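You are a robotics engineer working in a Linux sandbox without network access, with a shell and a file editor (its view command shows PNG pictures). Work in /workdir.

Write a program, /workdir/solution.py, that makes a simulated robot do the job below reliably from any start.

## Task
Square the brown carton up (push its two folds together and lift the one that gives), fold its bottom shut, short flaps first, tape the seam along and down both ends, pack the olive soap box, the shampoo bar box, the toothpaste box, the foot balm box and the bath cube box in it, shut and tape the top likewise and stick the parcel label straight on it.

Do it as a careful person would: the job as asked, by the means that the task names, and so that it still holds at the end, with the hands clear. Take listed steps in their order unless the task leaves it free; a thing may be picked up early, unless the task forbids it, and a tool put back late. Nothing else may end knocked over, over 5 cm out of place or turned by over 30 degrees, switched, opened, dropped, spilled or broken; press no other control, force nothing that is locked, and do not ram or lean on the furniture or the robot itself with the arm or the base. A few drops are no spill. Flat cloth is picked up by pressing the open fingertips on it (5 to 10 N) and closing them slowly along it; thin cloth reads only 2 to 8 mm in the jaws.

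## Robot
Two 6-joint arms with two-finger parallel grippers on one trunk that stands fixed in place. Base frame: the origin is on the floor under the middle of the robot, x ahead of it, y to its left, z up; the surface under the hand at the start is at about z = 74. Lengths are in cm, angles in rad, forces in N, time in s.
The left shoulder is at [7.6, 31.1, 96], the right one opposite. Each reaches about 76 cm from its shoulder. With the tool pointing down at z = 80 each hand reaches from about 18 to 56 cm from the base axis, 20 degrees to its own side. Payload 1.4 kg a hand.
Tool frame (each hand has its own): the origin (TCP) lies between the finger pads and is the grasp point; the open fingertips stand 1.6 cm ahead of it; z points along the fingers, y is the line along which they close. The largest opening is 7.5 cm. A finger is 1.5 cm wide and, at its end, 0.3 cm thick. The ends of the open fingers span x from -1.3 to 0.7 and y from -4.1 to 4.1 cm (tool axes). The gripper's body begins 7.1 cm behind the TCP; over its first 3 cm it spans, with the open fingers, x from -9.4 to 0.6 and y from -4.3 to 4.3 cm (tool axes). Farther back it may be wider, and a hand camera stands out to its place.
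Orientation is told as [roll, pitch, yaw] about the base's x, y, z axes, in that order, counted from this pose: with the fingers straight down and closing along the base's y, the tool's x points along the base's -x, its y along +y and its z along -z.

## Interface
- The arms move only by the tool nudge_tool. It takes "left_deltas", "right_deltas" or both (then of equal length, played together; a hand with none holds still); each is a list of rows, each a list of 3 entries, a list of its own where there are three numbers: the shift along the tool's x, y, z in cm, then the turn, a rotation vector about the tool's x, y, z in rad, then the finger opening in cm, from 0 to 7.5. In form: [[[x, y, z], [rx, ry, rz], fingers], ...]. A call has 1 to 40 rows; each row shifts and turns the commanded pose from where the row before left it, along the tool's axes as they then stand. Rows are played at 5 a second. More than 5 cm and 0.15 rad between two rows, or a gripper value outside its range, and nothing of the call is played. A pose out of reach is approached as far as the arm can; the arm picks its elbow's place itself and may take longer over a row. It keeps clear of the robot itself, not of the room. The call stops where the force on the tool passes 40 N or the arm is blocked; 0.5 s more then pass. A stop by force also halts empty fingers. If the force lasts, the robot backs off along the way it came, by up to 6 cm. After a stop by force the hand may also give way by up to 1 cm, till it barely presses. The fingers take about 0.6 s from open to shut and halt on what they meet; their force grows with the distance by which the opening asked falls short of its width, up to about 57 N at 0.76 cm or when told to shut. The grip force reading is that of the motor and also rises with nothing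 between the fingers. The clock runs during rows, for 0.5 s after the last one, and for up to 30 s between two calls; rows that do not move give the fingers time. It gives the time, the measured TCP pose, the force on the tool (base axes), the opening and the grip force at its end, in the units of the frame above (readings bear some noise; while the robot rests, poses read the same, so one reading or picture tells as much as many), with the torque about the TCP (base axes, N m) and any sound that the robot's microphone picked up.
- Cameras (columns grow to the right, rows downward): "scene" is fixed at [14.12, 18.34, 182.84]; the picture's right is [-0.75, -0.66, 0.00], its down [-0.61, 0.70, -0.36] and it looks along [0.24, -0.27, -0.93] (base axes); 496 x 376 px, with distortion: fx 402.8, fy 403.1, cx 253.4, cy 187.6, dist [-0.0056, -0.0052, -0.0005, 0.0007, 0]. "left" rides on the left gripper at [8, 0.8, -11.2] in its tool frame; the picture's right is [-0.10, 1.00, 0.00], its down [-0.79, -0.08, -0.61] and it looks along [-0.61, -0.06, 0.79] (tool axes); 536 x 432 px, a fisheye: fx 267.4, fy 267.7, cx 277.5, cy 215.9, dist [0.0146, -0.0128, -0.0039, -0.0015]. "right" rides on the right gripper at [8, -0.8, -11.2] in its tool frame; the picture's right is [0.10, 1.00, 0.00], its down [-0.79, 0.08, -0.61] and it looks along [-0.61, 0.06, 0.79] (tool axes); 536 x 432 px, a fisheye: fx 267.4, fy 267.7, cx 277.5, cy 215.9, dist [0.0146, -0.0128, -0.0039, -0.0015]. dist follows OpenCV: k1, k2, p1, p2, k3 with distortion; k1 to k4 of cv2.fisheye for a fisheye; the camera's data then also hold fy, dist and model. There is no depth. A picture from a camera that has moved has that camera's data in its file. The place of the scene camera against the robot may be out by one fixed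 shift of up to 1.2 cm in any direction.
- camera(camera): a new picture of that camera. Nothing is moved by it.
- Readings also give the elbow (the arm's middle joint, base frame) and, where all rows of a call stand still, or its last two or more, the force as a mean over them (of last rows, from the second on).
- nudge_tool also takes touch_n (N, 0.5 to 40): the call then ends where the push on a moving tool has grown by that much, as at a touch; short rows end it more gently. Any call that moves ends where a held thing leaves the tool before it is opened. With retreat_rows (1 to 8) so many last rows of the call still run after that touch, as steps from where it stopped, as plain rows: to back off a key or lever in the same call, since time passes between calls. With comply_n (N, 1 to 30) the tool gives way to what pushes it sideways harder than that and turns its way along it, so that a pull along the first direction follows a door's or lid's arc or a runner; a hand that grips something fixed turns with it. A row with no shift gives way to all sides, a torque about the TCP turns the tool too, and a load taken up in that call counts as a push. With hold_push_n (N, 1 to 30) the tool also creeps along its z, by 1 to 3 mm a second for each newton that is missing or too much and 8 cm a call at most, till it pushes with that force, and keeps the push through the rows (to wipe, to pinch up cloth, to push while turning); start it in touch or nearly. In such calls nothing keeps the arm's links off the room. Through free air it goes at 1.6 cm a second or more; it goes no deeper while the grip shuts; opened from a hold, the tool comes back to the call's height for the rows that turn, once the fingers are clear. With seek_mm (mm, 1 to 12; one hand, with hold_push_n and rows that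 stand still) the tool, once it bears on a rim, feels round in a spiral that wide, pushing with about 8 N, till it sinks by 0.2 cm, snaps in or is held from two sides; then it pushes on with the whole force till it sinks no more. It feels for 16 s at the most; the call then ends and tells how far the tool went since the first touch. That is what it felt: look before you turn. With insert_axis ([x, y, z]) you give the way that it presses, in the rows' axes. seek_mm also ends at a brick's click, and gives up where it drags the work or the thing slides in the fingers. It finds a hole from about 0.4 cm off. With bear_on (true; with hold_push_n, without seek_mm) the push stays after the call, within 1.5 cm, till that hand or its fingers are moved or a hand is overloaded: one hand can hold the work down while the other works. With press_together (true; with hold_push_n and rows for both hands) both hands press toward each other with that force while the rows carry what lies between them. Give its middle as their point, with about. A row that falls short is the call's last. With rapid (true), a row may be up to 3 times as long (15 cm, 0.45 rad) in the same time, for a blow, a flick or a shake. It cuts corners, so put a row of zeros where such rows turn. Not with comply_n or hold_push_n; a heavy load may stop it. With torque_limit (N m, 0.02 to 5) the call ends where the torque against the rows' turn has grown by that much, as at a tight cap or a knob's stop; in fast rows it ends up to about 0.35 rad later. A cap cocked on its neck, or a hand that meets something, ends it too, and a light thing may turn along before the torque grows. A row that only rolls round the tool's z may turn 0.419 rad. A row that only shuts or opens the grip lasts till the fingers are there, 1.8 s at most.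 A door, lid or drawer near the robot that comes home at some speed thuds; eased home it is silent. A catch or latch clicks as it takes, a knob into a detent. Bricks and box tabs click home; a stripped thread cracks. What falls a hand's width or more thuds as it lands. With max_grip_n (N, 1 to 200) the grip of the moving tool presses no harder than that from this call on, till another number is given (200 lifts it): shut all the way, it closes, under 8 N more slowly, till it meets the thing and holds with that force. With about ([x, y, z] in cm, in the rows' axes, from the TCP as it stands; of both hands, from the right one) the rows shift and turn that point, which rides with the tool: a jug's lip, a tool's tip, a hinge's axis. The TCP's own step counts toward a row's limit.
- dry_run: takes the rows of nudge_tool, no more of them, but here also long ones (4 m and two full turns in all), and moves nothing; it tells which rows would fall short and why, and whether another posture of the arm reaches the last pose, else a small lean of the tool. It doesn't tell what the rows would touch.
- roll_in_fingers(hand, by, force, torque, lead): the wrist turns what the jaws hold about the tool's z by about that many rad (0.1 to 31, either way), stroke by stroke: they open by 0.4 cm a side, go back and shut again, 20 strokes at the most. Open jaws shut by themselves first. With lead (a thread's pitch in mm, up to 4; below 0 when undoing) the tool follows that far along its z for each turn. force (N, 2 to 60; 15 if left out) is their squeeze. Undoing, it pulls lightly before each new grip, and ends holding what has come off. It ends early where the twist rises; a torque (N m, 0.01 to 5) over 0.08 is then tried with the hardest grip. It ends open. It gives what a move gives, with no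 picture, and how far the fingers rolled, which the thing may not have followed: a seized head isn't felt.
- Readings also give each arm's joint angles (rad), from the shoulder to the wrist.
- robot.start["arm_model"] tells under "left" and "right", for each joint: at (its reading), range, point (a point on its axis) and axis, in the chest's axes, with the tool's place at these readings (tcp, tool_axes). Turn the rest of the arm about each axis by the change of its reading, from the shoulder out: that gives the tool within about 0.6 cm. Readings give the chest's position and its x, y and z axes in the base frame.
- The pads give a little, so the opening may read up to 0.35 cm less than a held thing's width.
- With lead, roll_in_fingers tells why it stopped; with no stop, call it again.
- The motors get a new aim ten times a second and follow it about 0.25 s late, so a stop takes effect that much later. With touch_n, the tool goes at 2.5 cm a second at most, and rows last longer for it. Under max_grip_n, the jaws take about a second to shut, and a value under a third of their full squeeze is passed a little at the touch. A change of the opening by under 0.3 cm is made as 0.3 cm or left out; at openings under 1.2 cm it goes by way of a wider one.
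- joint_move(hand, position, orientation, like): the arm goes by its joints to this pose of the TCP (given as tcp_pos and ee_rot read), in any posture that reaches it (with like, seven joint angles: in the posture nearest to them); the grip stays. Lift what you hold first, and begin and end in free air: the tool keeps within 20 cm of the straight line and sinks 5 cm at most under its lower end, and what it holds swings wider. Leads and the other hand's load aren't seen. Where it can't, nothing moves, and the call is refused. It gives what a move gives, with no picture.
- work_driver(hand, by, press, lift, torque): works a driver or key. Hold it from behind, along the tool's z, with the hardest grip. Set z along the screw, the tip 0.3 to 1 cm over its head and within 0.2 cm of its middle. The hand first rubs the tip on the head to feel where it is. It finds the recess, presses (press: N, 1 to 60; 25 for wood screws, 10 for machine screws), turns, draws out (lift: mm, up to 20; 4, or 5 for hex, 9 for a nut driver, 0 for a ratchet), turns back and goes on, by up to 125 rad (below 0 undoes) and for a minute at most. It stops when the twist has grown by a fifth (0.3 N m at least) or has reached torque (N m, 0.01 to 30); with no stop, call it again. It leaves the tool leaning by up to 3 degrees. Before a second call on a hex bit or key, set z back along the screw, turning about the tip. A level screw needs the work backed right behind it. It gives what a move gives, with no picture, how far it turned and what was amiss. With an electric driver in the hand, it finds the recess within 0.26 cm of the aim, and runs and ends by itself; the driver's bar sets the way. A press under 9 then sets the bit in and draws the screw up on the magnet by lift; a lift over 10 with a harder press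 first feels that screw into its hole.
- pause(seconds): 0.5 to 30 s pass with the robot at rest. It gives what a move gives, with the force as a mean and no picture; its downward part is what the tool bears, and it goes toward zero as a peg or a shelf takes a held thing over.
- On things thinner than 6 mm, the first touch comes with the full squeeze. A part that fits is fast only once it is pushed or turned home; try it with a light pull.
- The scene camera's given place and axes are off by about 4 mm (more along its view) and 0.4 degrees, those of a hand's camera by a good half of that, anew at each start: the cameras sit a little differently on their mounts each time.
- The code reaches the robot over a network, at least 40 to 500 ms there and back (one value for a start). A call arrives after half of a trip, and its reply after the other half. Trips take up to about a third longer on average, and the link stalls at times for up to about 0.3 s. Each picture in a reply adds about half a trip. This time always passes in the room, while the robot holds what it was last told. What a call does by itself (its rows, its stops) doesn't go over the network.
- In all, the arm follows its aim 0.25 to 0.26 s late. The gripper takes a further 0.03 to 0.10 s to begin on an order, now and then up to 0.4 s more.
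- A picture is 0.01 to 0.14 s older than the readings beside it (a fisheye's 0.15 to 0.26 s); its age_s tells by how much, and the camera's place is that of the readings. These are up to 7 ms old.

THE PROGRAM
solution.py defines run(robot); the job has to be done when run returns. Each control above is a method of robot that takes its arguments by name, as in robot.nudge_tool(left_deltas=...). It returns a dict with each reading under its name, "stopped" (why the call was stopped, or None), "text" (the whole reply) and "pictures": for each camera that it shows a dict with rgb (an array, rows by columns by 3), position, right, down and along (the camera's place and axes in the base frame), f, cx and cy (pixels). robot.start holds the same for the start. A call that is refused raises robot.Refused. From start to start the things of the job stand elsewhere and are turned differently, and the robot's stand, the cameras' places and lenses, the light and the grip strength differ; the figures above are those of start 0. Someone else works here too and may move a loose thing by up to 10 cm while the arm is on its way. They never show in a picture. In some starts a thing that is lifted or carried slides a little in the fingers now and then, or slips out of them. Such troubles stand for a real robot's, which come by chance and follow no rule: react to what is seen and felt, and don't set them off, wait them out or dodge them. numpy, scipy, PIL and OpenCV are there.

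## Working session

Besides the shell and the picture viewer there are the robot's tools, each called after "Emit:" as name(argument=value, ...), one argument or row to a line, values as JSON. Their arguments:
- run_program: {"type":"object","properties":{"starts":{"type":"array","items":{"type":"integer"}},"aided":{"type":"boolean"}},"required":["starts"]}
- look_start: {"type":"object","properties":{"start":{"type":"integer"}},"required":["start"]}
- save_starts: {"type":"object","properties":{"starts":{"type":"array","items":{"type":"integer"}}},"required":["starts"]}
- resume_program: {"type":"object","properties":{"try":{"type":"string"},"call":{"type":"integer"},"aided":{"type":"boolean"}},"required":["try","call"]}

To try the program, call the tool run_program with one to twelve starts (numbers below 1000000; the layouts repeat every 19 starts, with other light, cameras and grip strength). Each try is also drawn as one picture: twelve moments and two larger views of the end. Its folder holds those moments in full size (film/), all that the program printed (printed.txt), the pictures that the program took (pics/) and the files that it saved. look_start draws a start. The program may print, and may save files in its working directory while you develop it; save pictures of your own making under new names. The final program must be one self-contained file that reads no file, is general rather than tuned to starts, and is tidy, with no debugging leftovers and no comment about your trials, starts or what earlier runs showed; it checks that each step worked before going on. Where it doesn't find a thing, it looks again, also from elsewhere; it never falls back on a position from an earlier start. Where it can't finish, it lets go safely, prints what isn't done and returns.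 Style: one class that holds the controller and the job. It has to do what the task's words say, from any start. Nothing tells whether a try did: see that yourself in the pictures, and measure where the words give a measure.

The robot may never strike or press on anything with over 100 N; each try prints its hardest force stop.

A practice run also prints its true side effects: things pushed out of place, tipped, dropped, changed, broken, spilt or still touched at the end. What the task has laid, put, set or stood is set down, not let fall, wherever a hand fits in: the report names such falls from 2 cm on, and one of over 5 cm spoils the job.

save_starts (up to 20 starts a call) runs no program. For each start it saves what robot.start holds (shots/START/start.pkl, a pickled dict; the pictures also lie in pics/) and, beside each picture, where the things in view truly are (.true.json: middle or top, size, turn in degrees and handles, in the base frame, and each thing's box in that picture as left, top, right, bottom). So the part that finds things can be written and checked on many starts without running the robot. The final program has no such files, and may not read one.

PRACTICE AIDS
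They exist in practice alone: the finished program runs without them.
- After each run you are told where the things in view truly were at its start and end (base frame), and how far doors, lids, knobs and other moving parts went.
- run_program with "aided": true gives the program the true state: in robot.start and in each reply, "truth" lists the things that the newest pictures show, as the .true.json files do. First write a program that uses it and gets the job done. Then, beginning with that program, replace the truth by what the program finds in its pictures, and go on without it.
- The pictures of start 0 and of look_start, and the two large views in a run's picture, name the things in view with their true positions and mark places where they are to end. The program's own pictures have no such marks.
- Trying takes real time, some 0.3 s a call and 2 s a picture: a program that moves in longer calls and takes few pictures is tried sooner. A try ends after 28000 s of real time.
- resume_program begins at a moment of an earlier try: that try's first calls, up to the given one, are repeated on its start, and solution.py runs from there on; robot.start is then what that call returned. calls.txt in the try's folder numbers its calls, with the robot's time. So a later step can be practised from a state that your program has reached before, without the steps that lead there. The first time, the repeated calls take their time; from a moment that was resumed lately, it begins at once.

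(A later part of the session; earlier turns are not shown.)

```bash
cd /workdir; cat src/f_flaps.py src/g_boxes.py
```

```text
    # ---------------------------------------------------------------- shutting and taping

    def at_flap(self, k, posture, bent, push=0.0, off=0.0, along=0.0):
        """The aim that has the shut fingertips on the outside of a flap that is bent in so far."""
        spin, lean, sweep = posture
        crease, out = side_of(self.carton, k)
        flap = flap_of(self.carton, k, bent).R
        lean = min(lean, np.interp(bent, [10, 90], [80, 25]) if k % 2 else 171 - bent)
        R = tilted(spin, lean, sweep * np.interp(bent, [60, 130], [1, 0.3]), -out)
        radius = 5.6 if k % 2 else 6.3
        edge = TIP + np.array([0.75, 0.3, 0.0]) * np.clip(-5 * flap[:, 0] @ R, -1, 1)
        spot = crease + radius * flap[:, 2] + (0.2 + off) * flap[:, 0] + along * self.seam()[1]
        return fingertip(spot, R, 0.0, -push * flap[:, 0], edge)

    def folding(self, angles):
        """Flaps that go through these angles, for each side its own, as obstacles that give way to the fingertips."""
        ways = [[flap_of(self.carton, k, bent) for bent in way] for k, way in angles.items()]
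        return [Block(np.array([[flap.centre - 2.0 * flap.R[:, 0]] for flap in way]),
                      np.array([flap.R for flap in way]), way[0].half) for way in ways]

    def shut_short_flaps(self, **last):
        """Pushes the short flaps in and creases them, each hand to its last angle."""
        tube, sides = self.carton, self.ends(self.carton)

        def way(hand, count):
            return np.minimum(np.linspace(0, max(last.values()), count), last[hand])

        def plan(hand, *posture):
            return [self.at_flap(sides[hand], posture, 0, 0, 3.0),
                    *(self.at_flap(sides[hand], posture, bent, 4.5) for bent in way(hand, 6))]

        self.blocks["short flaps"] = self.folding({sides[hand]: [0, *way(hand, 6)] for hand in SIDE})
        try:
            chosen = self.choose_pair(plan, FLAP_POSTURES, "fold the short flaps", ("carton", "walls", *BOXES),
                                      need=1.0, enough=2.0, count=20)
        finally:
            self.note(tube)

        def both(steps):
            return {hand: [self.at_flap(sides[hand], chosen[hand], *step) for step in steps(hand)] for hand in SIDE}

        self.travel(**both(lambda hand: [(0, 0, 3.0)]))
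        self.move(**both(lambda hand: [(bent, min(4.5, bent / 5)) for bent in way(hand, 12)]), step=1.3)
        self.dbg("pushed", *SIDE)  #dbg
        self.wait(10)
        self.move(**both(lambda hand: [(last[hand] - back, 0, off) for back, off in
                                       ((12, 0), (30, 0), (45, 0), (58, 0), (60, 2))]), step=2.0)
        flaps = {sides[hand]: 0.75 * (last[hand] - 25) for hand in SIDE}
        self.note(tube._replace(flaps=tuple(flaps.get(k, 0) for k in range(4))))

    def pin_short_flap(self):
        """Presses the right short flap onto the boxes, hard enough to hold the carton still. Gives the way back."""
        top, d, across = self.seam()

        def plan(_, *posture):
            return [fingertip(top + along * d - 2.3 * across + z * UP, tilted(*posture, d), 0.0, -push * UP)
                    for along, z, push in ((-13, 6, 0), (-8.6, 4, 0), (-8.6, 0, 8), (-8.6, -1.2, 22))]

        self.blocks["long flaps"] += [flap_of(self.carton, self.ends(self.carton, 1)["left"], bent) for bent in (25, 50, 70, 90)]
        options = choices(graded(range(0, 360, 15)), graded(range(-20, 21, 10), 10, 100), graded(range(-20, 21, 10), 0, 50))
        aims = plan("right", *self.choose(["right"], plan, options, "hold the short flap down",
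                                          ignore=("carton", "walls", "short flaps", *BOXES), enough=1.5)[1])
        self.travel(right=aims[0])
        self.move(right=aims[1:], step=1.5)
        self.dbg("pinned", "right")  #dbg
        return aims[1::-1]

    def slipperiness(self, hand, k, along, posture):
        """How readily the fingertips slide on a long flap that they push, for the way the arm gives."""
        aim, flap = self.at_flap(k, posture, 15, 0, 0, along), flap_of(self.carton, k, 15).R
        q = inverse_kinematics(hand, aim.p, aim.R)[0]
        levers = joint_torques(hand, q, aim.p + aim.R @ aim.at, flap[:, [2, 0]])
        give = levers.T @ (levers / STIFFNESS[:, None])
        steadiness = np.linalg.eigvalsh(np.linalg.pinv(give) + 1.25 * np.array([[0, 1], [1, 0]]))[0]
        return max(1.8 - steadiness, 0) + 5 * abs(give[0, 1])

    def shut_long_flaps(self):
        """Pushes the long flaps in: together, or the far one first while a short flap that stands up is held down."""
        tube, sides = self.carton, self.ends(self.carton, 1)
        steps = [(0, 0, 3.0), (0, 0, 0), (6, 2, 0), (12, 5, 0), *((bent, 8.5, 0) for bent in range(20, 91, 10)), (90, 16, 0)]
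        back = [(75, 0, 0), (55, 0, 0), (45, 0, 2)]

        def aims(hand, option, part):
            return [self.at_flap(sides[hand], option[1], *step, option[0]) for step in part]

        def plan(hand, *option):
            return aims(hand, option, steps[:1] + steps[1::2])

        def push(hands, alongs):
            self.blocks["long flaps"] = self.folding({sides[hand]: [0] + [s[0] for s in steps[1::2]] for hand in hands})
            postures = choices(graded(range(0, 360, 20)), graded(range(40, 81, 10)), graded(range(-60, 61, 15), 0, 150))
            options = {hand: sorted((cost + self.slipperiness(hand, sides[hand], *option), option)
                                    for cost, option in choices(alongs, postures)) for hand in hands}
            rules = dict(ignore=("carton", "walls", "short flaps", *BOXES), enough=2.0)
            try:
                if len(hands) == 2:
                    chosen = self.choose_pair(plan, options, "fold the long flaps", need=1.0, count=30, **rules)
                else:
                    chosen = dict([self.choose(hands, plan, options[hands[0]], "fold a long flap", **rules)])
            finally:
                self.note(self.carton)
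            print("      slip", [F(self.slipperiness(h, sides[h], *o), 2) for h, o in chosen.items()])  #dbg
            print("      lead", [F(np.linalg.norm(self.command(h, aims(h, o, steps[-1:])[0])[0] - aims(h, o, steps[-1:])[0].p)) for h, o in chosen.items()])  #dbg
            self.travel(**{hand: aims(hand, option, steps[:1]) for hand, option in chosen.items()})
            for part in (steps[1:4], steps[4:6], steps[6:9], steps[9:]):
                self.move(**{hand: aims(hand, option, part) for hand, option in chosen.items()}, step=1.5)
                self.dbg("pushed", *chosen)  #dbg
            return chosen

        if tube.shut:
            away = self.pin_short_flap()
            chosen = push(["left"], graded((-5, -3.5), -5, 5))
            self.note(tube._replace(flaps=tuple(0 if k == sides["right"] else 90 for k in range(4))))
            self.move(right=away, step=2.5)
            chosen.update(push(["right"], graded((-5, -3.5, -2), chosen["left"][0], 5)))
        else:
            chosen = push(SIDE, graded((0,)))
        self.wait(2)
        self.move(**{hand: aims(hand, option, back) for hand, option in chosen.items()}, step=2.0)
        self.note(tube._replace(flaps=(90, 50, 90, 50)))

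    def seam(self):
        """The middle of the shut carton's top, the way along the seam toward the left, and the way across it."""
        d = self.carton.R[:, 0] * np.sign(self.carton.R[1, 0])
        return self.carton.centre + (HINGE[1] + CARD / 2) * UP, d, np.cross(d, UP)

    def hold_seam(self):
        """Presses both long flaps down with the left hand's two fingers."""
        top, d, _ = self.seam()

        def plan(hand, slant):
            return [fingertip(top + 7.5 * d + z * UP, leaning(-d, slant, d), gap, -push * UP, np.array([0.4, 0.0, 1.6]))
                    for z, gap, push in ((9, 7.5, 0), (4.5, 7.5, 0), (2.8, 6.6, 8), (0.1, 5.6, 16))]

        option = self.choose(["left"], plan, choices(graded(range(0, 51, 10), 30, 40)), "hold the flaps down",
                             ignore=CARTON)[1]
        aims = plan("left", *option)
        self.travel(left=aims[0], ignore=("carton",))
        self.move(left=aims[1:], step=1.2, rest=2)
        self.note(self.carton._replace(flaps=(90, 90, 90, 90)))

    def roller(self, along, height, lean, forward=0.0, down=0.0, aside=0.0):
        """The aim that has the gun's roller there at the seam, its handle leaning forward, with that push."""
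        top, d, across = self.seam()
        R = turned(d, 3.5) @ turned(across, -lean) @ np.column_stack([-UP, -d, -across])
        spot = top + along * d + height * UP + (aside + self.roller_offset) * across
        return self.gun_aim(spot - R @ GUN_ROLLER, R)._replace(push=forward * d - down * UP)

    def roll(self, *steps, step=1.5):
        """Takes the roller through these steps. Gives where it is then read: along the seam and over the top."""
        self.move(right=[self.roller(*s) for s in steps], step=step, turn=0.08)
        self.dbg_roller(steps[-1])  #dbg
        top, d, _ = self.seam()
        off = self.point("right", self.aim["right"].at) - top
        return off @ d, off[2]

    def side_hold(self):
        """Aims for the left hand to press on the carton's top from the side, out of the gun's way."""
        top, d, across = self.seam()

        def plan(hand, along, spin, lean, sweep):
            R = tilted(spin, lean, sweep, -across)
            return [fingertip(top + along * d + 6.3 * across + z * UP, R, 0.0, -push * UP)
                    for z, push in ((3, 0), (0, 16))]

        later = self.joints_at("right", [self.roller(*s) for s in ((-2, 1.2, -5), (4, 1.2, 20), (10, 1.2, 42),
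                                                                  (13, -6, 50), (19, -6, 35))])
        options = choices(graded((-3, 0, 3), 0, 20), graded(range(0, 360, 45)), graded(range(0, 46, 15), 30, 100),
                          graded(range(-45, 46, 15), 0, 100))
        found = self.ranked("left", plan, options, (*CARTON, "arm"), count=60)
        if not found:
            raise Trouble("there is no way to hold the carton for the tape")
        return max(found, key=lambda f: f[0] + min(2.5, self.arms_apart(
            "right", later, self.joints_at("left", f[2])[1], None, 0.0).min()))[2]

    def tape(self):
        """Lays one strip up the right end, along the seam and down the left end, and pulls it off there."""
        d = self.seam()[1]
        end, leg = LONG + CARD + 1.2, 7.0
        self.roller_offset = 0.0
        steady = self.side_hold()
        self.travel(right=self.roller(-end - 3.5, 4, 8))
        self.hold_seam()
        self.dbg("hold", "left")  #dbg
        self.roll((-8, 4, -5), step=2.5)
        self.dbg_pictures()  #dbg
        _, level = self.roll((-8, 3.5, -5, 0, 0, -5.5), (-8, 1.2, -5, 0, 3, -5.5))
        self.roll((-8, level + 2, -5, 0, 0, -5.5), (-end - 3.5, level + 2, 6), (-end - 3.5, level - leg, -5), step=2.0)
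        wall, _ = self.roll((-end, level - leg, -5), (-end, level - leg, -5, 4.5))
        self.dbg_pictures()  #dbg
        _, z = self.roll((wall, level - leg, -5, 7), (wall, level - 3.3, -5, 7, -1))
        self.roll((wall, 2 * level - 5.3 - z, -5, 6.5, -1))
        self.roll((wall, level - 2, -5, 0.8))
        for over in (0.7, 1.4, 2.1):
            along, z = self.roll((wall, level + over, -5, 0.5, -0.5), (wall + 2, level + over, -5, 0, -0.5))
            if along > wall + 1.4:
                break
        else:
            raise Trouble("the roller does not get onto the carton")
        self.roll((along, level, -5, 0.3, 2), (along, level, -5, 0.5, 9))
        self.roll((wall + 9.5, level, -5, 1.5, 12))
        self.dbg_pictures()  #dbg
        self.move(left=self.shifted("left", 3 * UP + 1 * d))
        self.travel(left=steady[0]._replace(gap=0.0))
        self.move(left=steady[1], step=1.2)
        self.dbg("steady", "left")  #dbg
        far = wall + 2 * end
        self.roll((far - 10, level, 20, 1.5, 10), (far - 5.5, level, 42, 1, 9), step=2.0)
        self.dbg_pictures()  #dbg
        _, level = self.roll((far - 4, level, 50, 1, 7.5))
        for along in np.arange(far - 2.4, far + 3.5, 0.8):
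            wall, z = self.roll((along, level, 50, 1, 7))
            if z < level - 1.2:
                break
        else:
            raise Trouble("the roller does not get off the carton")
        self.roll((wall, z, 50), (wall, level - 2.6, 50))
        wall, _ = self.roll((wall - 1.5, level - 2.6, 50, -3, 0.8))
        self.roll((wall, level - 2.4, 50, -5, 0.8), (wall, level - leg - 0.6, 50, -5, 1))
        self.dbg_pictures()  #dbg
        self.roll((wall, level - leg, 50), (wall + 1.5, level - leg, 40))
        for out in (3, 5, 7, 9, 11):
            self.roll((wall + out, level - leg + 0.3 * out, 30))
            if "snap" in self.last["text"]:
                break
        self.move(left=steady[0])

    # ---------------------------------------------------------------- the boxes

    @staticmethod
    def box_grip(box, quarter, pitch, offset, twist=0.0):
        """The tool's pose at a box, and the box's width between the fingers."""
        x = turned(UP, 90 * quarter) @ box.R[:, 0]
        R = turned(UP, twist) @ leaning(x, pitch, x)
        spot = box.centre + offset * x + (box.half[2] - 0.3) * UP
        return Aim(spot, R, 7.5), 2 * box.half[1 - quarter % 2]

    @staticmethod
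    def before(aim, share):
        """An aim on the way to a grip, from which the hand's camera sees the box."""
        return aim._replace(p=aim.p + share * (2.5 * UP - 5.5 * aim.R[:, 2]))

    @staticmethod
    def as_load(box, aim):
        r = box.half.min()
        spread = [np.linspace(r - half, half - r, int(half / r + 0.99)) for half in box.half]
        centres = (box.centre + np.array(list(itertools.product(*spread))) @ box.R.T - aim.p) @ aim.R
        return Load(np.column_stack([centres, np.full(len(centres), r + 0.2)]), (box.centre - aim.p) @ aim.R, 0.7)

    def box_grips(self, name, hand, twists=(0,)):
        """The ways in which a hand can take a box, the best first."""
        box = self.blocks[name][0]

        def plan(_, *option):
            aim = self.box_grip(box, *option)[0]
            return [self.before(aim, 1.0), self.before(aim, 0.5), aim, aim._replace(p=aim.p + 6 * UP)]

        spare = min(box.half[0] - 1.6, 2.6)
        options = choices(graded((0, 1, 2, 3) if box.half[0] < 3 else (0, 2)), graded(range(-50, 21, 10), -20, 200),
                          graded((-spare, 0, spare), 0, 10), graded(twists, 0, 25))
        return self.ranked(hand, plan, options, (name,), need=0.2, enough=1.0, count=len(options))

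    def pick(self, hand, name, grip):
        """Takes a box and lifts it."""
        aim = self.box_grip(self.blocks[name][0], *grip)[0]
        self.travel(**{hand: self.before(aim, 1.0)}, rest=2)
        self.confirm(name, hand)
        box = self.blocks[name][0]
        aim, width = self.box_grip(box, *grip)
        self.move(**{hand: [self.before(aim, 0.6), aim]}, step=2.0)
        self.fingers(hand, 0.0, rest=5, max_grip_n=14)
        self.dbg("picked " + name, hand)  #dbg
        if abs(self.opening(hand) - width) > 0.6:
            raise Trouble(f"the {name} is not in the fingers")
        self.held[hand], self.carrying[hand] = self.as_load(box, self.box_grip(box, *grip[:3])[0]), (name, grip)
        del self.blocks[name]
        self.move(**{hand: self.shifted(hand, 6 * UP)}, step=2.0)

    def let_go(self, hand, name, box, gap):
        self.held[hand] = self.carrying[hand] = None
        self.fingers(hand, gap)
        self.blocks[name], self.poses[name] = [box], np.array([*box.centre[:2], bearing(box.R[:, 0])])

    def pack(self, name):
        """Sets a box down at its place in the carton, leaning so that the hand keeps to the carton's middle."""
        hand, box = "left", self.blocks[name][0]
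        along, side, inner, roll, height = PLACES[name]
        _, d, across = self.seam()
        floor = np.array([*self.carton.centre[:2], TABLE + 2 * CARD + height])

        def setting(grip, tilt, up, share=1.0, back=0.0):
            aim, width = self.box_grip(box, *grip[:3])
            lying = turned(UP, bearing(d) - bearing(box.R[:, 0]) - 90 * grip[0])
            turn = turned(d, -side * roll * share) @ turned(across, tilt) @ lying
            low = ((corners([box]) - box.centre) @ turn[2]).min()
            aside = side * (inner + width / 2) * across
            centre = floor + (along - back) * d + share * aside * np.cos(np.radians(1.6 * roll)) + (up - low) * UP
            flat = Block(floor + along * d + aside + box.half[2] * UP, lying @ box.R, box.half)
            return Aim(centre + turn @ (aim.p - box.centre), turn @ aim.R, width + 1.1), flat

        def plan(_, grip, tilt, back):
            return [setting(grip, tilt, *step)[0] for step in
                    ((0.5,), (2, 1, back), (4.5, 1, back), (7.5, 0.75, back), (10.5, 0.5, back), (19.3 - height, 0.3, back))]

        grips = [(-score, option) for score, option, _ in self.box_grips(name, hand)]
        options = choices(grips, graded((-8, -4, 0, 4, 8), 0, 40), graded((0, -0.8), 0, 10))
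        option = self.choose([hand], plan, options, "pack the " + name, ignore=("carton", *BOXES), need=0.1, enough=3)[1]
        aims = plan(hand, *option)
        print("      clear", [self.nearest(hand, a) for a in aims], "tcp", F([(aims[0].p - floor) @ v for v in (d, across, UP)]))  #dbg
        self.pick(hand, name, option[0])
        self.travel(left=aims[-1]._replace(gap=0.0))
        self.move(left=[aim._replace(gap=0.0) for aim in aims[-2::-1]], step=2.0)
        self.dbg("set " + name, hand)  #dbg
        self.let_go(hand, name, setting(*option[:2], 0)[1], aims[0].gap)
        self.move(left=[self.shifted(hand, 2.5 * UP), *aims[3:]])

    def put_aside(self, hand, name):
        """Sets a box down in a free spot: beside the site with the left hand, or within that hand's reach."""
        box = level_block(*self.poses[name][:2], TABLE + BOXES[name][2] / 2, BOXES[name], self.poses[name][2])

        def lying(spot, turn):
            return level_block(*spot[:2], box.centre[2], BOXES[name], bearing(spot - SHOULDERS["left"]) + turn)

        def cost(spot, turn):
            points = outline([lying(spot, turn)], 3.0)
            if hand == "left" and points[:, 1].min() < 19 or self.table_margin([spot[:2]]) < box.half[0] + 3:
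                return np.inf
            far = {each: np.linalg.norm((spot - SHOULDERS[each])[:2]) for each in SIDE}
            return (max(6 - self.room(points, (name,)), 0) ** 2 / 9 + abs(turn) / 60
                    + (abs(far["left"] - 42) if hand == "left" else max(far.values()) - 45) / 12)

        def setting(grip, spot, turn, half):
            aim, flat = self.box_grip(box, *grip[:3])[0], lying(spot, turn + half - 90 * (grip[0] % 2))
            return Aim(flat.centre + flat.R @ box.R.T @ (aim.p - box.centre), flat.R @ box.R.T @ aim.R, 7.5), flat

        def plan(_, grip, place, half):
            aim = setting(grip, *place, half)[0]
            return [aim, aim._replace(p=aim.p + 6 * UP)]

        if self.held[hand]:
            grips = [(0.0, self.carrying[hand][1])]
        else:
            twists = (0, -15, 15, -28, 28) + (-42, 42) * int(box.half[0] > 6)
            grips = [(-score, option) for score, option, _ in self.box_grips(name, hand, twists)[:6]]
        places = sorted(((cost(spot, turn), (tuple(spot), turn)) for spot in self.spots for turn in (0, -30, 30, -60, 60)))
        options = choices(grips, [place for place in places[:60] if place[0] < 4], graded((0, 180)))
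        option = self.choose([hand], plan, options, "move the " + name, ignore=(name,), need=0.3, enough=1.0)[1]
        if not self.held[hand]:
            self.pick(hand, name, option[0])
        down, over = plan(hand, *option)
        self.travel(**{hand: over._replace(gap=0.0)})
        self.move(**{hand: down._replace(gap=0.0)}, step=2.0)
        self.let_go(hand, name, setting(option[0], *option[1], option[2])[1], 7.5)
        self.move(**{hand: over})
        self.dbg_thing(name, self.poses[name])  #dbg
```

```bash
cd /workdir; cat src/h_clear.py src/dev.py; cat build.py; cat w/e38.py; cat w/e41.py
```

```text
    # ---------------------------------------------------------------- making room

    def room(self, points, ignore=()):
        """The least distance of these points from the things."""
        return min(block_distance(block, points).min() for name, blocks in self.blocks.items()
                   if name not in (*ignore, "robot") for block in blocks)

    def table_margin(self, points):
        return min(cv2.pointPolygonTest(self.table, (float(x), float(y)), True) for x, y in points)

    def drag(self, name):
        """Presses on a box that is too far off to be taken, and draws it nearer."""
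        box = self.blocks[name][0]

        def plan(hand, toward, far, *posture):
            R = tilted(*posture, unit((box.centre - SHOULDERS[hand]) * [1, 1, 0]))
            top, way = box.centre + box.half[2] * UP, heading(toward)
            return [fingertip(top + along * way + z * UP, R, 0.0, -push * UP + pull * way) for along, z, push, pull in
                    ((0, 3, 0, 0), (0, 0, 4, 0), (far, 0, 4, 2), (far, 3, 0, 0))]

        def cost(toward, far):
            points = outline([box]) + np.linspace(0.3, 1, 4)[:, None, None] * far * heading(toward)
            nearest = np.linalg.norm((box.centre + far * heading(toward) - SHOULDERS["left"])[:2])
            return nearest / 5 + 3 * max(1.5 - self.room(points, (name,)), 0)

        ways = sorted((cost(toward, far), (toward, far)) for toward in range(60, 241, 15) for far in (5, 8, 11))
        options = [(price, (*way, *posture)) for price, (way, *posture) in
                   choices(ways[:6], graded((180, 0)), graded(range(30, 76, 5), 30, 60), graded((0,)))]
        hand, option = self.choose(SIDE, plan, options, "reach the " + name, ignore=(name,), enough=1.0)
        aims = plan(hand, *option)
        self.travel(**{hand: aims[0]})
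        self.move(**{hand: aims[1:]}, step=1.2)
        self.locate(name)

    def fetch(self, name):
        """Brings a box to the left of the site, if need be by way of the right hand."""
        for _ in range(4):
            try:
                return self.put_aside("left", name)
            except NoWay:
                self.park("left")
            try:
                if np.linalg.norm(self.poses[name][:2] - SHOULDERS["left"][:2]) < 52:
                    raise NoWay
                self.put_aside("right", name)
                self.park("right")
            except NoWay:
                self.drag(name)
        raise Trouble(f"the {name} cannot be fetched")

    def clear_site(self, wait=False):
        """Moves the boxes that are in the carton's way, and those that are far off."""
        def far(name):
            return np.linalg.norm(self.poses[name][:2] - SHOULDERS["left"][:2])

        for name in sorted(set(BOXES) - set(self.packed), key=far):
            if corners(self.blocks[name])[:, 1].min() < 17 or far(name) > 58:
                try:
                    self.fetch(name)
                except NoWay:
                    if not wait:
                        raise

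    def place_flat(self):
        """Brings the flat carton to where both hands reach its folds."""
        def cost(pose):
            sweep = moved([level_block(0, 0, 78, (39, 26, 8)), level_block(0, 0, 78, (52, 8, 8))], *pose)
            off = (pose - [*place, yaw]) / [3.0, 6.0, 12.0]
            return off @ off + max(2.5 - self.room(outline(sweep), CARTON), 0) ** 2

        place, yaw = self.site("flat")
        best = min((np.array([*place + [x, y], yaw]) for x in range(-4, 3, 2) for y in range(-4, 9, 2)), key=cost)
        for _ in range(3):
            self.locate("flat")
            if cost(self.poses["flat"]) < cost(best) + 1.2:
                return
            self.slide_flat(best[:2], best[2])
        self.locate("flat")

    def slide_flat(self, place, yaw):
        """Presses on the flat carton with both hands and slides it to a place, round what is in the way."""
        start = self.carton
        shift, swing = np.array([*(place - start.centre[:2]), 0.0]), wrapped(yaw - bearing(start.R[:, 0]))

        def slid(x, y, turn):
            return start._replace(centre=start.centre + shift * [x, y, 0], R=turned(UP, turn * swing) @ start.R)

        def way(via):
            return [slid(*shares) for shares in (*np.linspace(0, via, 4)[1:], *np.linspace(via, 1, 4)[1:])]

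        def worth(via):
            rooms = [min(self.room(outline(panels(tube)), CARTON), 3.0) for tube in way(via)]
            return sum(rooms) - np.abs(np.array(via) - 0.5).sum()

        stages = way(max(itertools.product((0.5, 0.0, 1.0), repeat=3), key=worth))

        def plan(hand, along, *posture):
            def pressing(tube, z, push):
                spot = np.array([*(tube.centre - SIDE[hand] * along * tube.R[:, 0])[:2], TABLE + 3 * CARD + z])
                R = tube.R @ start.R.T @ tilted(*posture, heading(-40 * SIDE[hand]))
                return fingertip(spot, R, 2.0, -push * UP)

            aims = [pressing(tube, 0, 7) for tube in (start, *stages)]
            pulls = [b._replace(push=b.push + 2.2 * unit(b.p + b.R @ TIP - a.p - a.R @ TIP + 1e-6))
                     for a, b in itertools.pairwise(aims)]
            return [pressing(start, 4, 0), aims[0], *pulls, aims[-1], pressing(stages[-1], 0, 0), pressing(stages[-1], 4, 0)]

        options = choices(graded((8, 12, 16), 12, 30), graded((0, 180)), graded(range(0, 51, 10), 0, 60), graded((0,)))
        chosen = self.choose_pair(plan, options, "slide the flat carton", CARTON, need=0.0, enough=0.0)
        aims = {hand: plan(hand, *chosen[hand]) for hand in SIDE}
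        self.travel(**{hand: aims[hand][0] for hand in SIDE})
        self.confirm("flat", "scene")
        self.move(**{hand: aims[hand][1] for hand in SIDE}, step=1.5)
        self.dbg("pressed", *SIDE)  #dbg
        self.move(**{hand: aims[hand][2:-3] for hand in SIDE}, step=1.5, rest=2)
        self.dbg("slid", *SIDE)  #dbg
        self.move(**{hand: aims[hand][-3:] for hand in SIDE}, step=1.5)
        self.set_pose("flat", [*place, yaw])

# ---------------------------------------------------------------- development only
import base64, pickle, traceback, zlib


def F(v, n=1):
    return "(" + " ".join(f"{x:.{n}f}" for x in np.ravel(v)) + ")"


plain = lambda o: (type(o).__name__, [plain(x) for x in o]) if hasattr(o, "_fields") else ("dict", {k: plain(v) for k, v in o.items()}) if isinstance(o, dict) else (type(o).__name__, [plain(x) for x in o]) if isinstance(o, (list, tuple)) else ("raw", o)
_print = print
def print(*a):
    with open("log.txt", "a") as f:
        _print(*a, file=f)


class Counting:
    def __init__(self, robot, n):
        self.robot, self.n, self.start, self.Refused = robot, n, robot.start, robot.Refused
        self.truth = robot.start.get("truth")

    def __getattr__(self, name):
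        def call(**k):
            r = getattr(self.robot, name)(**k)
            self.n += 1
            new = r.get("truth")
            old = {t["name"]: t for t in self.truth or [] if "centre" in t}
            for t in new or []:
                if t["name"] in old and "carton " not in t["name"] and np.linalg.norm(np.subtract(t["centre"], old[t["name"]]["centre"])) > 1.5:
                    near = min(np.linalg.norm(np.subtract(r[h + "_tcp_pos"], t["centre"])) for h in SIDE) if "left_tcp_pos" in r else 99
                    grip = min(r.get(h + "_finger_gap", 7.5) if np.linalg.norm(np.subtract(r.get(h + "_tcp_pos", 0), t["centre"])) < 9 else 7.5 for h in SIDE)
                    if "carton" not in t["name"] and grip > 5.9 or near > 25:
                        print(f"   ** MOVED[{self.n}] {t['name']} {old[t['name']]['centre']} {old[t['name']]['yaw']} -> {t['centre']} {t['yaw']} hand {near:.0f}")
            self.truth = new
            return r
        return call


class Dev(CartonPacker):
    T = None
    fake = None

    def play(self, rows, options):
        qs = {h: inverse_kinematics(h, *(np.array([pose[k] for _, pose in rows[h]]) for k in (0, 1)))[0] if h in rows
              else inverse_kinematics(h, *self.sent[h])[0] for h in SIDE}
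        qa = {h: self.joints_at(h, [a for a, _ in rows[h]]) if h in rows else self.joints(h) for h in SIDE}
        apart = [self.arms_apart("left", q["left"], q["right"]).min() + 1.5 for q in (qs, qa)]
        if min(apart) < 1.5:
            print("   !! arms apart (cmd, aim)", F(apart))
        return super().play(rows, options)

    def say(self, hand, label="", at=TIP):
        p, R = self.pose(hand)
        a = self.aim[hand]
        print(f"[{self.robot.n}] {label} {hand[0]} at={F(p + R @ at)} e={F(p + R @ at - a.p - a.R @ at)} f={F(self.felt(hand, at))} g={self.opening(hand)} {self.last['stopped'] or ''}")

    def truth(self, label="", cam=None, quiet=False):
        if cam:
            self.robot.camera(camera=cam)
        if self.robot.truth is None:
            return {}
        T = {t["name"].replace("brown carton ", ""): t for t in self.robot.truth}
        self.T = dict(self.T or {}, **T)
        W = {"".join(w[0] for w in k.split()): t["now"] for k, t in T.items() if "now" in t}
        wall = W.get("lw", W.get("rw", 180 - W.get("bw", 180)))
        s = f"wall={wall:.0f} " + " ".join(f"{k}={a:.0f}" for k, a in sorted(W.items()) if k[-1] == "f" and abs(a) > 0.6)
        c, i = T.get("brown carton"), T.get("inside")
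        if not quiet:
            print(f"  T{self.robot.n}", label, s, (c["centre"], c["yaw"], c["tilt"]) if c else "", ("in", i["top"], i["yaw"]) if i and not c else "")
        return T

    def dbg(self, label, *hands):
        self.truth(label)
        if hands:
            print("      ", *[f"{h[0]}: e={F(self.point(h, self.aim[h].at) - self.aim[h].p - self.aim[h].R @ self.aim[h].at)} f={F(self.felt(h, self.aim[h].at))} g={self.opening(h)}" for h in hands], self.last["stopped"] or "")

    def dbg_roller(self, step):
        top, d, n = self.seam()
        at = self.aim["right"].at; p = self.point("right", at) - top; f = self.felt("right", at)
        c = (self.truth(quiet=True).get("brown carton") or {})
        print(f"  R{self.robot.n}", F(step), "->", F([p @ d, p @ n, p[2]]), "f", F([f @ d, f @ n, f[2]]), c.get("centre", ""), c.get("yaw", ""), self.last["stopped"] or "", *re.findall("heard.*", self.last["text"]))

    def dbg_pictures(self):
        self.robot.camera(camera="left")
        T = self.truth("", "scene", True)
        g = T.get("blue tape gun") or {}
        if "handles" in g:
            top, d, n = self.seam()
            v = unit(np.array(g["centre"]) - g["handles"][0]); R = frame(-n - (-n @ v) * v, v) @ turned(UP, -9.9)
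            p = np.array(g["centre"]) + R @ GUN_ROLLER - top
            print("       TRUE roller", F([p @ d, p @ n, p[2]]), g["tilt"], g["yaw"])

    def true_carton(self, E):
        T = self.truth("see", None, True)
        if not T:
            return None
        f = T.get("brown carton")
        if f is None:
            f = dict(T["inside"]) if "inside" in T else None
        ref = self.T["brown carton"] if f is None else f
        R = turned(UP, wrapped(ref["yaw"] - bearing(E.R[:, 0]), 180)) @ E.R
        W = {k: t["now"] for k, t in T.items() if "now" in t}
        shear = W.get("left wall", W.get("right wall", 180 - W.get("back wall", 180 - E.shear)))
        if E.shut: shear = 90.0
        tube = E._replace(R=R, shear=shear)
        for name, ks in (("brown carton", (1, 3)), ("back wall", (1, 3)), ("left wall", (0, 2)), ("right wall", (0, 2))):
            if name in T:
                P = panels(tube)
                off = min((np.array(T[name]["centre"]) - P[k].centre for k in ks), key=np.linalg.norm)
                tube = tube._replace(centre=tube.centre + off)
                break
        flaps = list(E.flaps)
        for name, t in T.items():
            if name.endswith("flap") and (np.array(t["pivot"]) - tube.centre) @ tube.R[:, 2] > 0:
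                flaps[int(np.argmin([np.linalg.norm(side_of(tube, k)[0] - t["pivot"]) for k in range(4)]))] = t["now"]
        return on_table(tube._replace(flaps=tuple(flaps)))

    def look(self, camera):
        view = super().look(camera)
        with open("looks.pkl", "ab") as f:
            pickle.dump(plain((self.robot.n, camera, view._replace(tint=None, light=None), {h: self.read_joints(h) for h in SIDE}, self.offsets, self.scene_error, self.robot.truth, self.blocks, self.poses, self.held)), f)
        return view

    def true_of(self, name):
        T = {t["name"].replace("brown carton ", ""): t for t in self.robot.truth or []}
        t = T.get({"gun": "blue tape gun", "feeder": "parcel label", "flat": "brown carton"}.get(name, name))
        if t:
            return np.array([*(np.array(t["centre"]) + 8 * heading(t["yaw"]) * (name == "flat"))[:2], t["yaw"] + 90 * (name == "feeder")])

    def off(self, name, pose):
        t = self.true_of(name)
        if t is None:
            return "at " + F(pose)
        e = np.array(pose) - t
        return "err " + F([*e[:2], wrapped(e[2], 90 if name in ("shampoo bar box", "foot balm box") else 180 if name in BOXES else 360)])

    def dbg_found(self, name, view, score, support, pose):
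        print(f"   find[{self.robot.n}{'h' if view.lens[3] else 's'}] {name[:7]} {self.__dict__.pop('score', 0):.2f}/{support:.2f}/{score} {F(pose, 0)} {self.off(name, pose)}")

    def dbg_thing(self, name, pose):
        print(f"   laid[{self.robot.n}] {name[:7]} {F(pose, 0)} {self.off(name, pose)}")

    def dbg_carton(self, view, E, t, fit, first, agree):
        true = None
        try:
            true = self.true_carton(t)
            err = f"err {F((t.centre - true.centre)[:2])} yaw {wrapped(bearing(t.R[:, 0]) - bearing(true.R[:, 0]), 180):.1f} sh {t.shear - true.shear:.1f} true flaps {F(true.flaps, 0)}"
        except Exception as e:
            err = repr(e)
        print(f"   SEE[{self.robot.n}] {F(t.centre)} yaw {bearing(t.R[:, 0]):.0f} sh {t.shear:.0f} fl {F(t.flaps, 0)} agree {first:.2f}/{agree:.2f} sup {fit.support:.2f} | {err} | exp {F((E.centre - t.centre)[:2])} {wrapped(bearing(E.R[:, 0]) - bearing(t.R[:, 0]), 180):.0f} {E.shear - t.shear:.0f}")
        with open("cartons.pkl", "ab") as f:
            pickle.dump(plain((self.robot.n, view._replace(tint=None, light=None), E, t, true, self.blocks)), f)

    def nearest(self, hand, aim, names=("walls", "short flaps", "long flaps")):
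        tool = self.tool_balls(hand, aim.gap)
        cen, rad = arm_balls(hand, self.joints_at(hand, [aim])[0], tool)
        d, nm, k, i = min(((block_distance(b, cen) - rad).min(), nm, k, (block_distance(b, cen) - rad).argmin()) for nm in names for k, b in enumerate(self.blocks[nm]))
        return f"{d:.1f} {nm[0]}{k} {F(tool[i - 13][:3], 0) if i >= 13 else i}"

    def true_boxes(self):
        top, d, n = self.seam()
        for t in self.robot.truth or []:
            p = np.array(t.get("centre", [999, 0, 0])) - top
            if t["name"] in BOXES and np.linalg.norm(p[:2]) < 14:
                print("       ", t["name"][:8], F([p @ d, p @ n, t["centre"][2] - TABLE]), "yaw", round(wrapped(t["yaw"] - bearing(d), 180)), "tilt", t["tilt"], t["foot_top_z"])

    def mark(self, name):
        state = {k: v for k, v in self.__dict__.items() if k not in ("robot", "last")}
        with open(f"state_{name}.pkl", "wb") as f:
            pickle.dump((self.robot.n, name, plain(state), {k: v for k, v in self.last.items() if k not in ("pictures", "truth")}), f)
        print(f"== {name} call {self.robot.n} t={self.last['time_s']:.0f}")


def revive(x):
    kind, v = x
    if kind == "raw":
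        return v
    if kind == "dict":
        return {k: revive(w) for k, w in v.items()}
    items = [revive(w) for w in v]
    return items if kind == "list" else tuple(items) if kind == "tuple" else globals()[kind](*items)


def make(robot, cls):
    if STATE:
        n, name, state, last = pickle.loads(zlib.decompress(base64.b64decode(STATE)))
        c = cls.__new__(cls)
        c.robot, c.last = Counting(robot, n), last
        c.__dict__.update(revive(state))
        return c, name
    return cls(Counting(robot, 0)), None


def stages(robot, steps):
    c, stage = make(robot, Dev)
    names = [n for n, _ in steps]
    import time
    for name, step in steps[names.index(stage) + 1 if stage else 0:]:
        for k in range(3):
            try:
                if k:
                    c.withdraw(); c.look_over()
                step(c)
                break
            except (Trouble, robot.Refused) as e:
                print("!! TROUBLE", name, c.robot.n, e, "|", c.last["stopped"], "|", " < ".join(f.name for f in traceback.extract_tb(e.__traceback__)[::-1][:4]))
                _print("trouble", name, c.robot.n, e)
            except Exception:
                print(traceback.format_exc()); _print("crash", name, c.robot.n); return
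        else:
            return
        c.mark(name); print("   cpu", round(time.process_time()))
    _print("done")
"""usage: build.py extra.py [state.pkl]   (dev build)  |  build.py final"""
import sys, glob, base64, zlib, pickle
parts = sorted(glob.glob('/workdir/src/[a-y]_*.py'))
s = "".join(open(p).read() for p in parts)
if sys.argv[1] == 'final':
    s += open('/workdir/src/z_run.py').read()
    s = ''.join(l for l in s.splitlines(True) if '#dbg' not in l)
else:
    st = ''
    if len(sys.argv) > 2:
        raw = open(sys.argv[2], 'rb').read()
        st = base64.b64encode(zlib.compress(raw)).decode()
        print('resume at call', pickle.loads(raw)[:2])
    s += open('/workdir/src/dev.py').read() + f"\nSTATE = '{st}'\n" + open(sys.argv[1]).read()
compile(s, 'solution.py', 'exec')
open('/workdir/solution.py', 'w').write(s)

def lab(c, s=""):
    t = [t for t in c.robot.truth or [] if "label" in t["name"] and "feeder" not in t["name"]]
    top, d, n = c.seam()
    print("     ", c.robot.n, s, [(F([(x["centre"] - top) @ v for v in (d, n, UP)]), x["yaw"], x["tilt"], x["foot_top_z"], x["size"]) for x in t], c.opening("right"), F(c.felt("right")), c.last["stopped"], *re.findall("heard.*", c.last["text"]))

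def run(robot):
    c, stage = make(robot, Dev)
    c.blocks["gun"] = [Block(np.array([45.5, -46.5, 76.9]), turned(UP, 30), GUN_HALF)]
    L = np.array([66.0, -35.0, 81.5]); y = AHEAD
    top, d, n = c.seam()
    def hold(spot, y, psi, pitch, gap):
        z = turned(UP, psi) @ y
        return fingertip(spot, turned(np.cross(UP, y), pitch) @ frame(z, -np.cross(UP, z)), gap)
    psi = 10
    E = top - 5.7 * d - 2.5 * n
    def lay(phi, gap=0.0, back=0.0):
        return hold(E + (9.5 * np.cos(np.radians(phi)) + back) * d + 9.5 * np.sin(np.radians(phi)) * UP, -d, psi, 27, gap)
    if stage == "back2":
        aims = [hold(L - (4 + b) * y + h * UP, y, psi, 27, g) for b, h, g in ((6, 0, 2.5), (0, 0, 2.5), (3, 1, 0), (8, 7, 0), (9, 14, 0))]
        c.travel(right=aims[0]); c.move(right=aims[1], step=1.0, rest=1); c.fingers("right", 0.0, rest=5, max_grip_n=30)
        c.move(right=aims[2:], step=1.2); c.robot.camera(camera="scene"); lab(c)
        c.look_from(["left"], top - 2.5 * n, (25, 30), (60, 70, 80, 90), (20, 30, 40))
        a = lay(45); c.travel(right=a._replace(p=a.p + 5 * UP), rest=2); c.robot.camera(camera="scene"); c.robot.camera(camera="right"); lab(c)
        c.mark("over")
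    for phi in (45, 35, 25, 15, 8):
        c.move(right=lay(phi), step=1.0, rest=1); c.robot.camera(camera="left"); lab(c, phi)
    c.mark("laid")
    a = lay(8, 1.5); c.move(right=a._replace(p=a.p + 0.7 * UP), rest=3); c.robot.camera(camera="left"); lab(c, "open")
    for back in (1.5, 3, 6):
        a = lay(8, 1.5, back); c.move(right=a._replace(p=a.p + 0.7 * UP), step=0.7); c.robot.camera(camera="left"); lab(c, back)
    c.move(right=c.shifted("right", 6 * UP)); c.robot.camera(camera="left"); lab(c); c.robot.camera(camera="scene")
    c.mark("left")

def looks(c):
    rng = np.random.default_rng(3)
    for hand in SIDE:
        n = 0
        for _ in range(600):
            R = tilted(rng.choice([0, 180]) + rng.uniform(-40, 40), rng.uniform(0, 55), rng.uniform(-20, 20), heading(-20 * SIDE[hand]))
            name = rng.choice(list(BOXES) if hand == "left" else ["gun", "flat", "feeder"])
            aim = c.before(Aim(np.array([*c.poses[name][:2], 79.0 + 4 * (name == "feeder")]), R, 7.5), 1.5)
            reach, clear = c.rate(hand, [aim])
            if reach < 0.05 or clear < 2.5: continue
            c.travel(**{hand: aim}, rest=2); c.look(hand); n += 1
            if n == 8: break
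        c.park(hand)

def run(robot):
    stages(robot, [("survey", Dev.survey), ("looks", looks), ("room", Dev.make_room), ("open", Dev.open_carton), ("fold1", Dev.fold_shut)])
```

View /workdir/w/m.png

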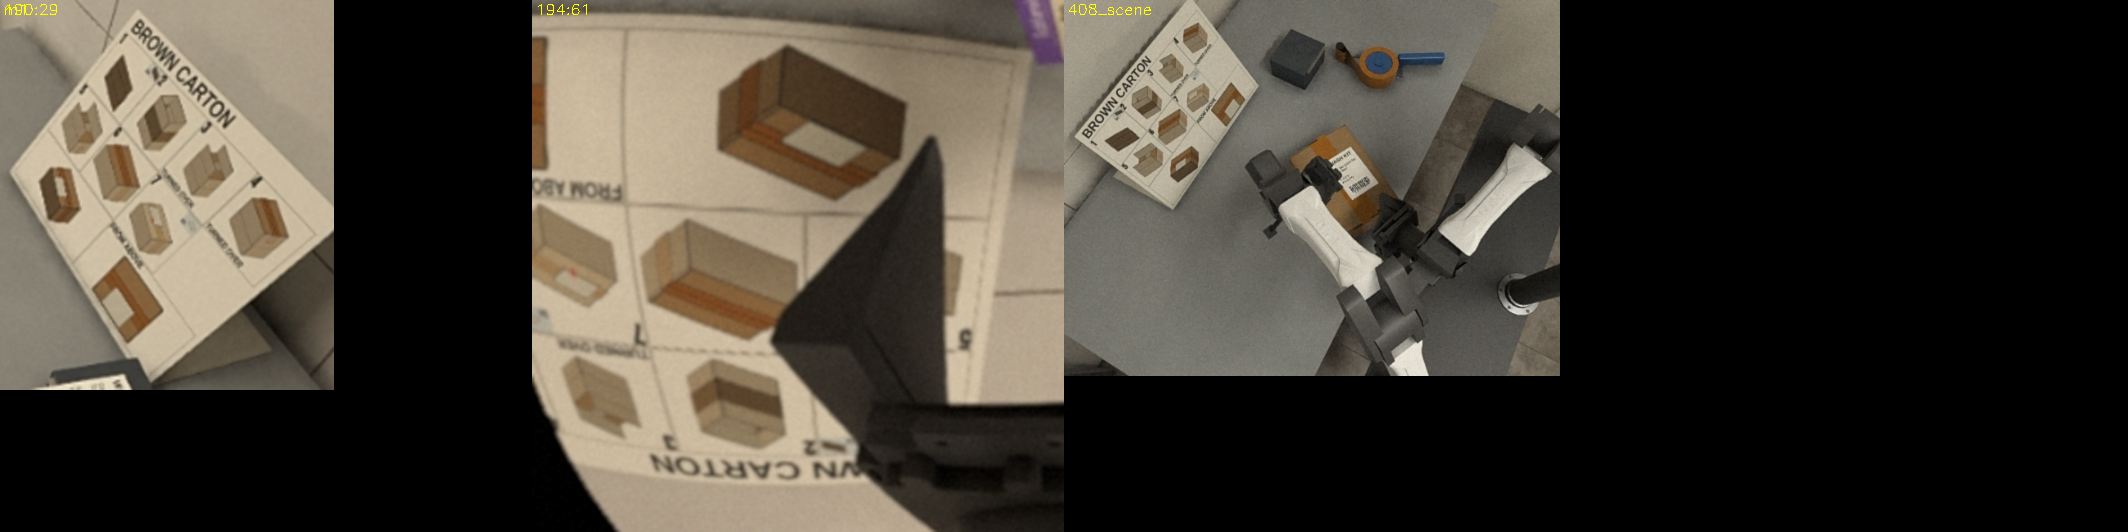

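```bash
cd /workdir; cat w/dry2.py w/par.sh; cat w/see.py; cat w/ed.py; sed -n 1,60p w/vis.py
```

```text
"""planning check with a perfect robot and no pictures: dry2.py layouts 'stage,stage' [-v]"""
from vis import *
from s12 import truth
import time
V='-v' in sys.argv
import off; _print=off._print
if not V: off.print=lambda *a: None
class Perfect:
    Refused=RuntimeError
    def __init__(s,N): s.start=pickle.load(open(f'/workdir/shots/{N}/start.pkl','rb')); s.t=0
    def reply(s):
        c=s.c; d=dict(c.last,stopped=None,text="snap",truth=None,time_s=s.t)
        for h in SIDE:
            d[h+"_tcp_pos"]=c.aim[h].p; d[h+"_ee_rot"]=Rotation.from_matrix(c.aim[h].R@TOOL_DOWN.T).as_euler("xyz"); d[h+"_finger_gap"]=c.aim[h].gap or (c.w if h==c.wh else 0)
        return d
    def nudge_tool(s,**k): s.t+=0.8+0.2*len(k.get("left_deltas") or k.get("right_deltas")); return s.reply()
    def pause(s,seconds): s.t+=seconds; return s.reply()
class Dry(Dev):
    w,wh=0,None
    def look(s,cam): return s.view
    def refine(s,name,*a,**k): return s.find(name)
    def find(s,name,*a,**k):
        if name not in s.blocks and name!="flat": s.set_pose(name,s.poses[name])
        return True
    def see_carton(s,*a,**k): return s.carton
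    def dbg_pictures(s): pass
    def pick(s,hand,name,grip): s.wh=hand; s.w=s.box_grip(s.blocks[name][0],*grip)[1]; s.acts.append(hand[0]+":"+name[:4]); super().pick(hand,name,grip)
    def take_gun(s,*a): s.wh,s.w="right",2.2; super().take_gun(*a)
    def lay_gun(s,pose,*a): s.acts.append("gun"+F(s.poses["gun"],0)+F(pose,0)); super().lay_gun(pose,*a)
    def slide_flat(s,place,yaw): s.acts.append("flat"+F(place,0)); super().slide_flat(place,yaw)
    def drag(s,name):
        super().drag(name); h=[h for h in SIDE if h in s.moved][0]; s.acts.append("drag"+h[0]+name[:4]); s.set_pose(name,[*s.moved[h][-1].p[:2]+(s.moved[h][-1].R@TIP)[:2],s.poses[name][2]])
    def move(s,**k):
        if k.get("step")==1.2: s.moved=k
        return super().move(**k)
    def roll(s,*steps,**k):
        a,z=super().roll(*steps,**k)
        return (a,z-3) if len(steps)==1 and len(steps[0])==5 and steps[0][4]==7 and a>12.5 else (a,z)
LEAF={0:(78,-10,-2),1:(64.7,-5.7,-4),2:(76,6.4,0),3:(67.7,.6,-1),4:(75,-1,2),5:(75.6,-3.7,1),6:(73.8,0,-1),7:(65.3,2.4,-2),8:(64.6,-3.5,-1),9:(69.7,1,1),10:(80,-7.7,0),11:(66.7,9,5),12:(65,0,-6),13:(73.6,1,-4),14:(63,-5,2),15:(54.5,-39,-45),16:(79.7,10,1.5),17:(76,-3,0),18:(61,-13,-1)}
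def world(N):
    r=Perfect(N); c=Dry(Counting(r,0)); r.c=c; c.acts=[]; T=truth(N); c.robot.truth=list(T.values())
    p=r.start['pictures']['scene']; c.view=v=developed(p,balls_at({}))
    for name in ("feeder","gun","flat",*BOXES):
        t=c.true_of(name)
        if t is None: t={"gun":(48,-50,5),"feeder":(28,-57,-50) if N==15 else (60,-38,0)}.get(name,(36,40,0)); _print("   (no truth for",name,")")
        c.set_pose(name,t)
    c.robot.truth=None
    c.set_pose("leaflet",LEAF[N]); c.calibrate=lambda names:None; c.survey()
    return c
if __name__=="__main__":
  for N in eval(sys.argv[1]):
    t0=time.time(); c=world(N)
    try:
        for st in sys.argv[2].split(";"): eval("c."+st)
        res="ok"
    except Trouble as e: res="TROUBLE "+st+" "+str(e)+" | "+" < ".join(f.name for f in traceback.extract_tb(e.__traceback__)[::-1][:4])
    _print(N,res,*c.acts,f"t={c.last['time_s']:.0f} calls={c.robot.n} cpu={time.time()-t0:.0f}",flush=True)
#!/bin/bash
# par.sh 'stages' : dry run on all layouts
cd /workdir/w; export OMP_NUM_THREADS=1 OPENBLAS_NUM_THREADS=1
timeout 570 python3 dry2.py "${2:-list(range(19))}[::2]" "$1" > /tmp/a.txt 2>&1 &
timeout 570 python3 dry2.py "${2:-list(range(19))}[1::2]" "$1" > /tmp/b.txt 2>&1; wait
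cat /tmp/a.txt /tmp/b.txt | cut -c1-260 | tail -50
"""see.py cols scale run:call[:x0,y0,x1,y1] ... (run may be left out after the first)"""
from vis import *
ims=[]; run=None
for a in sys.argv[3:]:
    p=a.split(':')
    if '_' in p[0]: run=p.pop(0).replace('_','_start')
    im=cv2.imread(pic_of(run,int(p[0])))
    if len(p)>1: c=[int(v) for v in p[1].split(',')]; im=im[c[1]:c[3],c[0]:c[2]]
    sc=float(sys.argv[2]); im=cv2.resize(im,None,fx=sc,fy=sc,interpolation=cv2.INTER_CUBIC if sc>1 else cv2.INTER_AREA)
    cv2.putText(im,run[-3:]+':'+p[0],(3,14),0,0.5,(0,255,255),1); ims.append(im)
sheet(ims,int(sys.argv[1]))
def sub(p, old, new, count=1):
    p='/workdir/src/'+p; s=open(p).read(); assert old in s, (p, old[:70]); open(p,'w').write(s.replace(old,new,count))
def cut(p, a, b, new=""):
    p='/workdir/src/'+p; s=open(p).read(); i=s.index(a); j=s.index(b,i) if b else len(s); open(p,'w').write(s[:i]+new+s[j:])
from off import *
import json, os, time
def pic(f):
    c=json.load(open(f[:-4]+'.json')); c['rgb']=cv2.imread(f)[...,::-1]; return c
def mount(hand,N):
    st=pickle.load(open(f'/workdir/shots/{N}/start.pkl','rb')); p=st['pictures'][hand]
    R=Rotation.from_euler("xyz",st[hand+"_ee_rot"]).as_matrix()@TOOL_DOWN
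    return R.T@(np.array(p['position'])-st[hand+'_tcp_pos']), R.T@np.column_stack([p[k] for k in ('right','down','along')])
def tool_of(p,hand,N=0):
    t,M=mount(hand,N); u,_,v=np.linalg.svd(np.column_stack([p[k] for k in ('right','down','along')])@M.T); R=u@v
    return np.array(p['position'])-R@t,R
def balls_at(poses, cam=None, gap=7.5):
    out=[]
    for h in SIDE:
        q=inverse_kinematics(h,*poses[h])[0] if h in poses else PARKED
        tool=hand_balls(gap)
        if h==cam: tool=tool[tool[:,0]<1]
        cen,rad=arm_balls(h,q,tool); out.append(np.column_stack([cen,rad+(0.25 if h==cam else 1.5)]))
    return np.vstack(out)
def draw(im,view,blocks,colours=None,col=(0,255,255),screens=(),k=1):
    o,p,a,rim=visible_edges(view,blocks,colours or ['x']*len(blocks),screens)
    for (x,y),r in zip(project(view,placed(blocks,o,p)),rim):
        cv2.circle(im,(int(((x+.5)*k-.5)*16),int(((y+.5)*k-.5)*16)),14,col if r else (255,128,0),-1,cv2.LINE_AA,4)
def canvas(p,k=1): return cv2.resize(np.ascontiguousarray(p['rgb'][...,::-1]),None,fx=k,fy=k,interpolation=cv2.INTER_CUBIC)
def sheet(ims,cols,out='/workdir/w/m.png'):
    H=max(i.shape[0] for i in ims);W=max(i.shape[1] for i in ims)
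    ims=[np.pad(i,((0,H-i.shape[0]),(0,W-i.shape[1]),(0,0))) for i in ims]
    while len(ims)%cols: ims.append(ims[0]*0)
    cv2.imwrite(out,np.vstack([np.hstack(ims[r:r+cols]) for r in range(0,len(ims),cols)]))
def flat_tube(f):
    u=heading(f['yaw']); return on_table(Tube(np.array(f["centre"])+8*u,np.column_stack([u,UP,np.cross(u,UP)]),2.0,False,(0,0,0,0)))
def pic_of(run,call):
    """file of the picture taken at this call (run like '073_start190' or '73:190')"""
    d=glob.glob(f'/workdir/runs/{run}')[0]
    cams=[int(l.split()[0]) for l in open(d+'/calls.txt') if l.split()[-1]=='camera']
    files=sorted(glob.glob(d+'/pics/*.png'),key=lambda f:int(os.path.basename(f).split('_')[0]))
    files=[f for f in files if not os.path.basename(f).startswith('000')]
    return dict(zip(cams[::-1],files[::-1]))[call]
```

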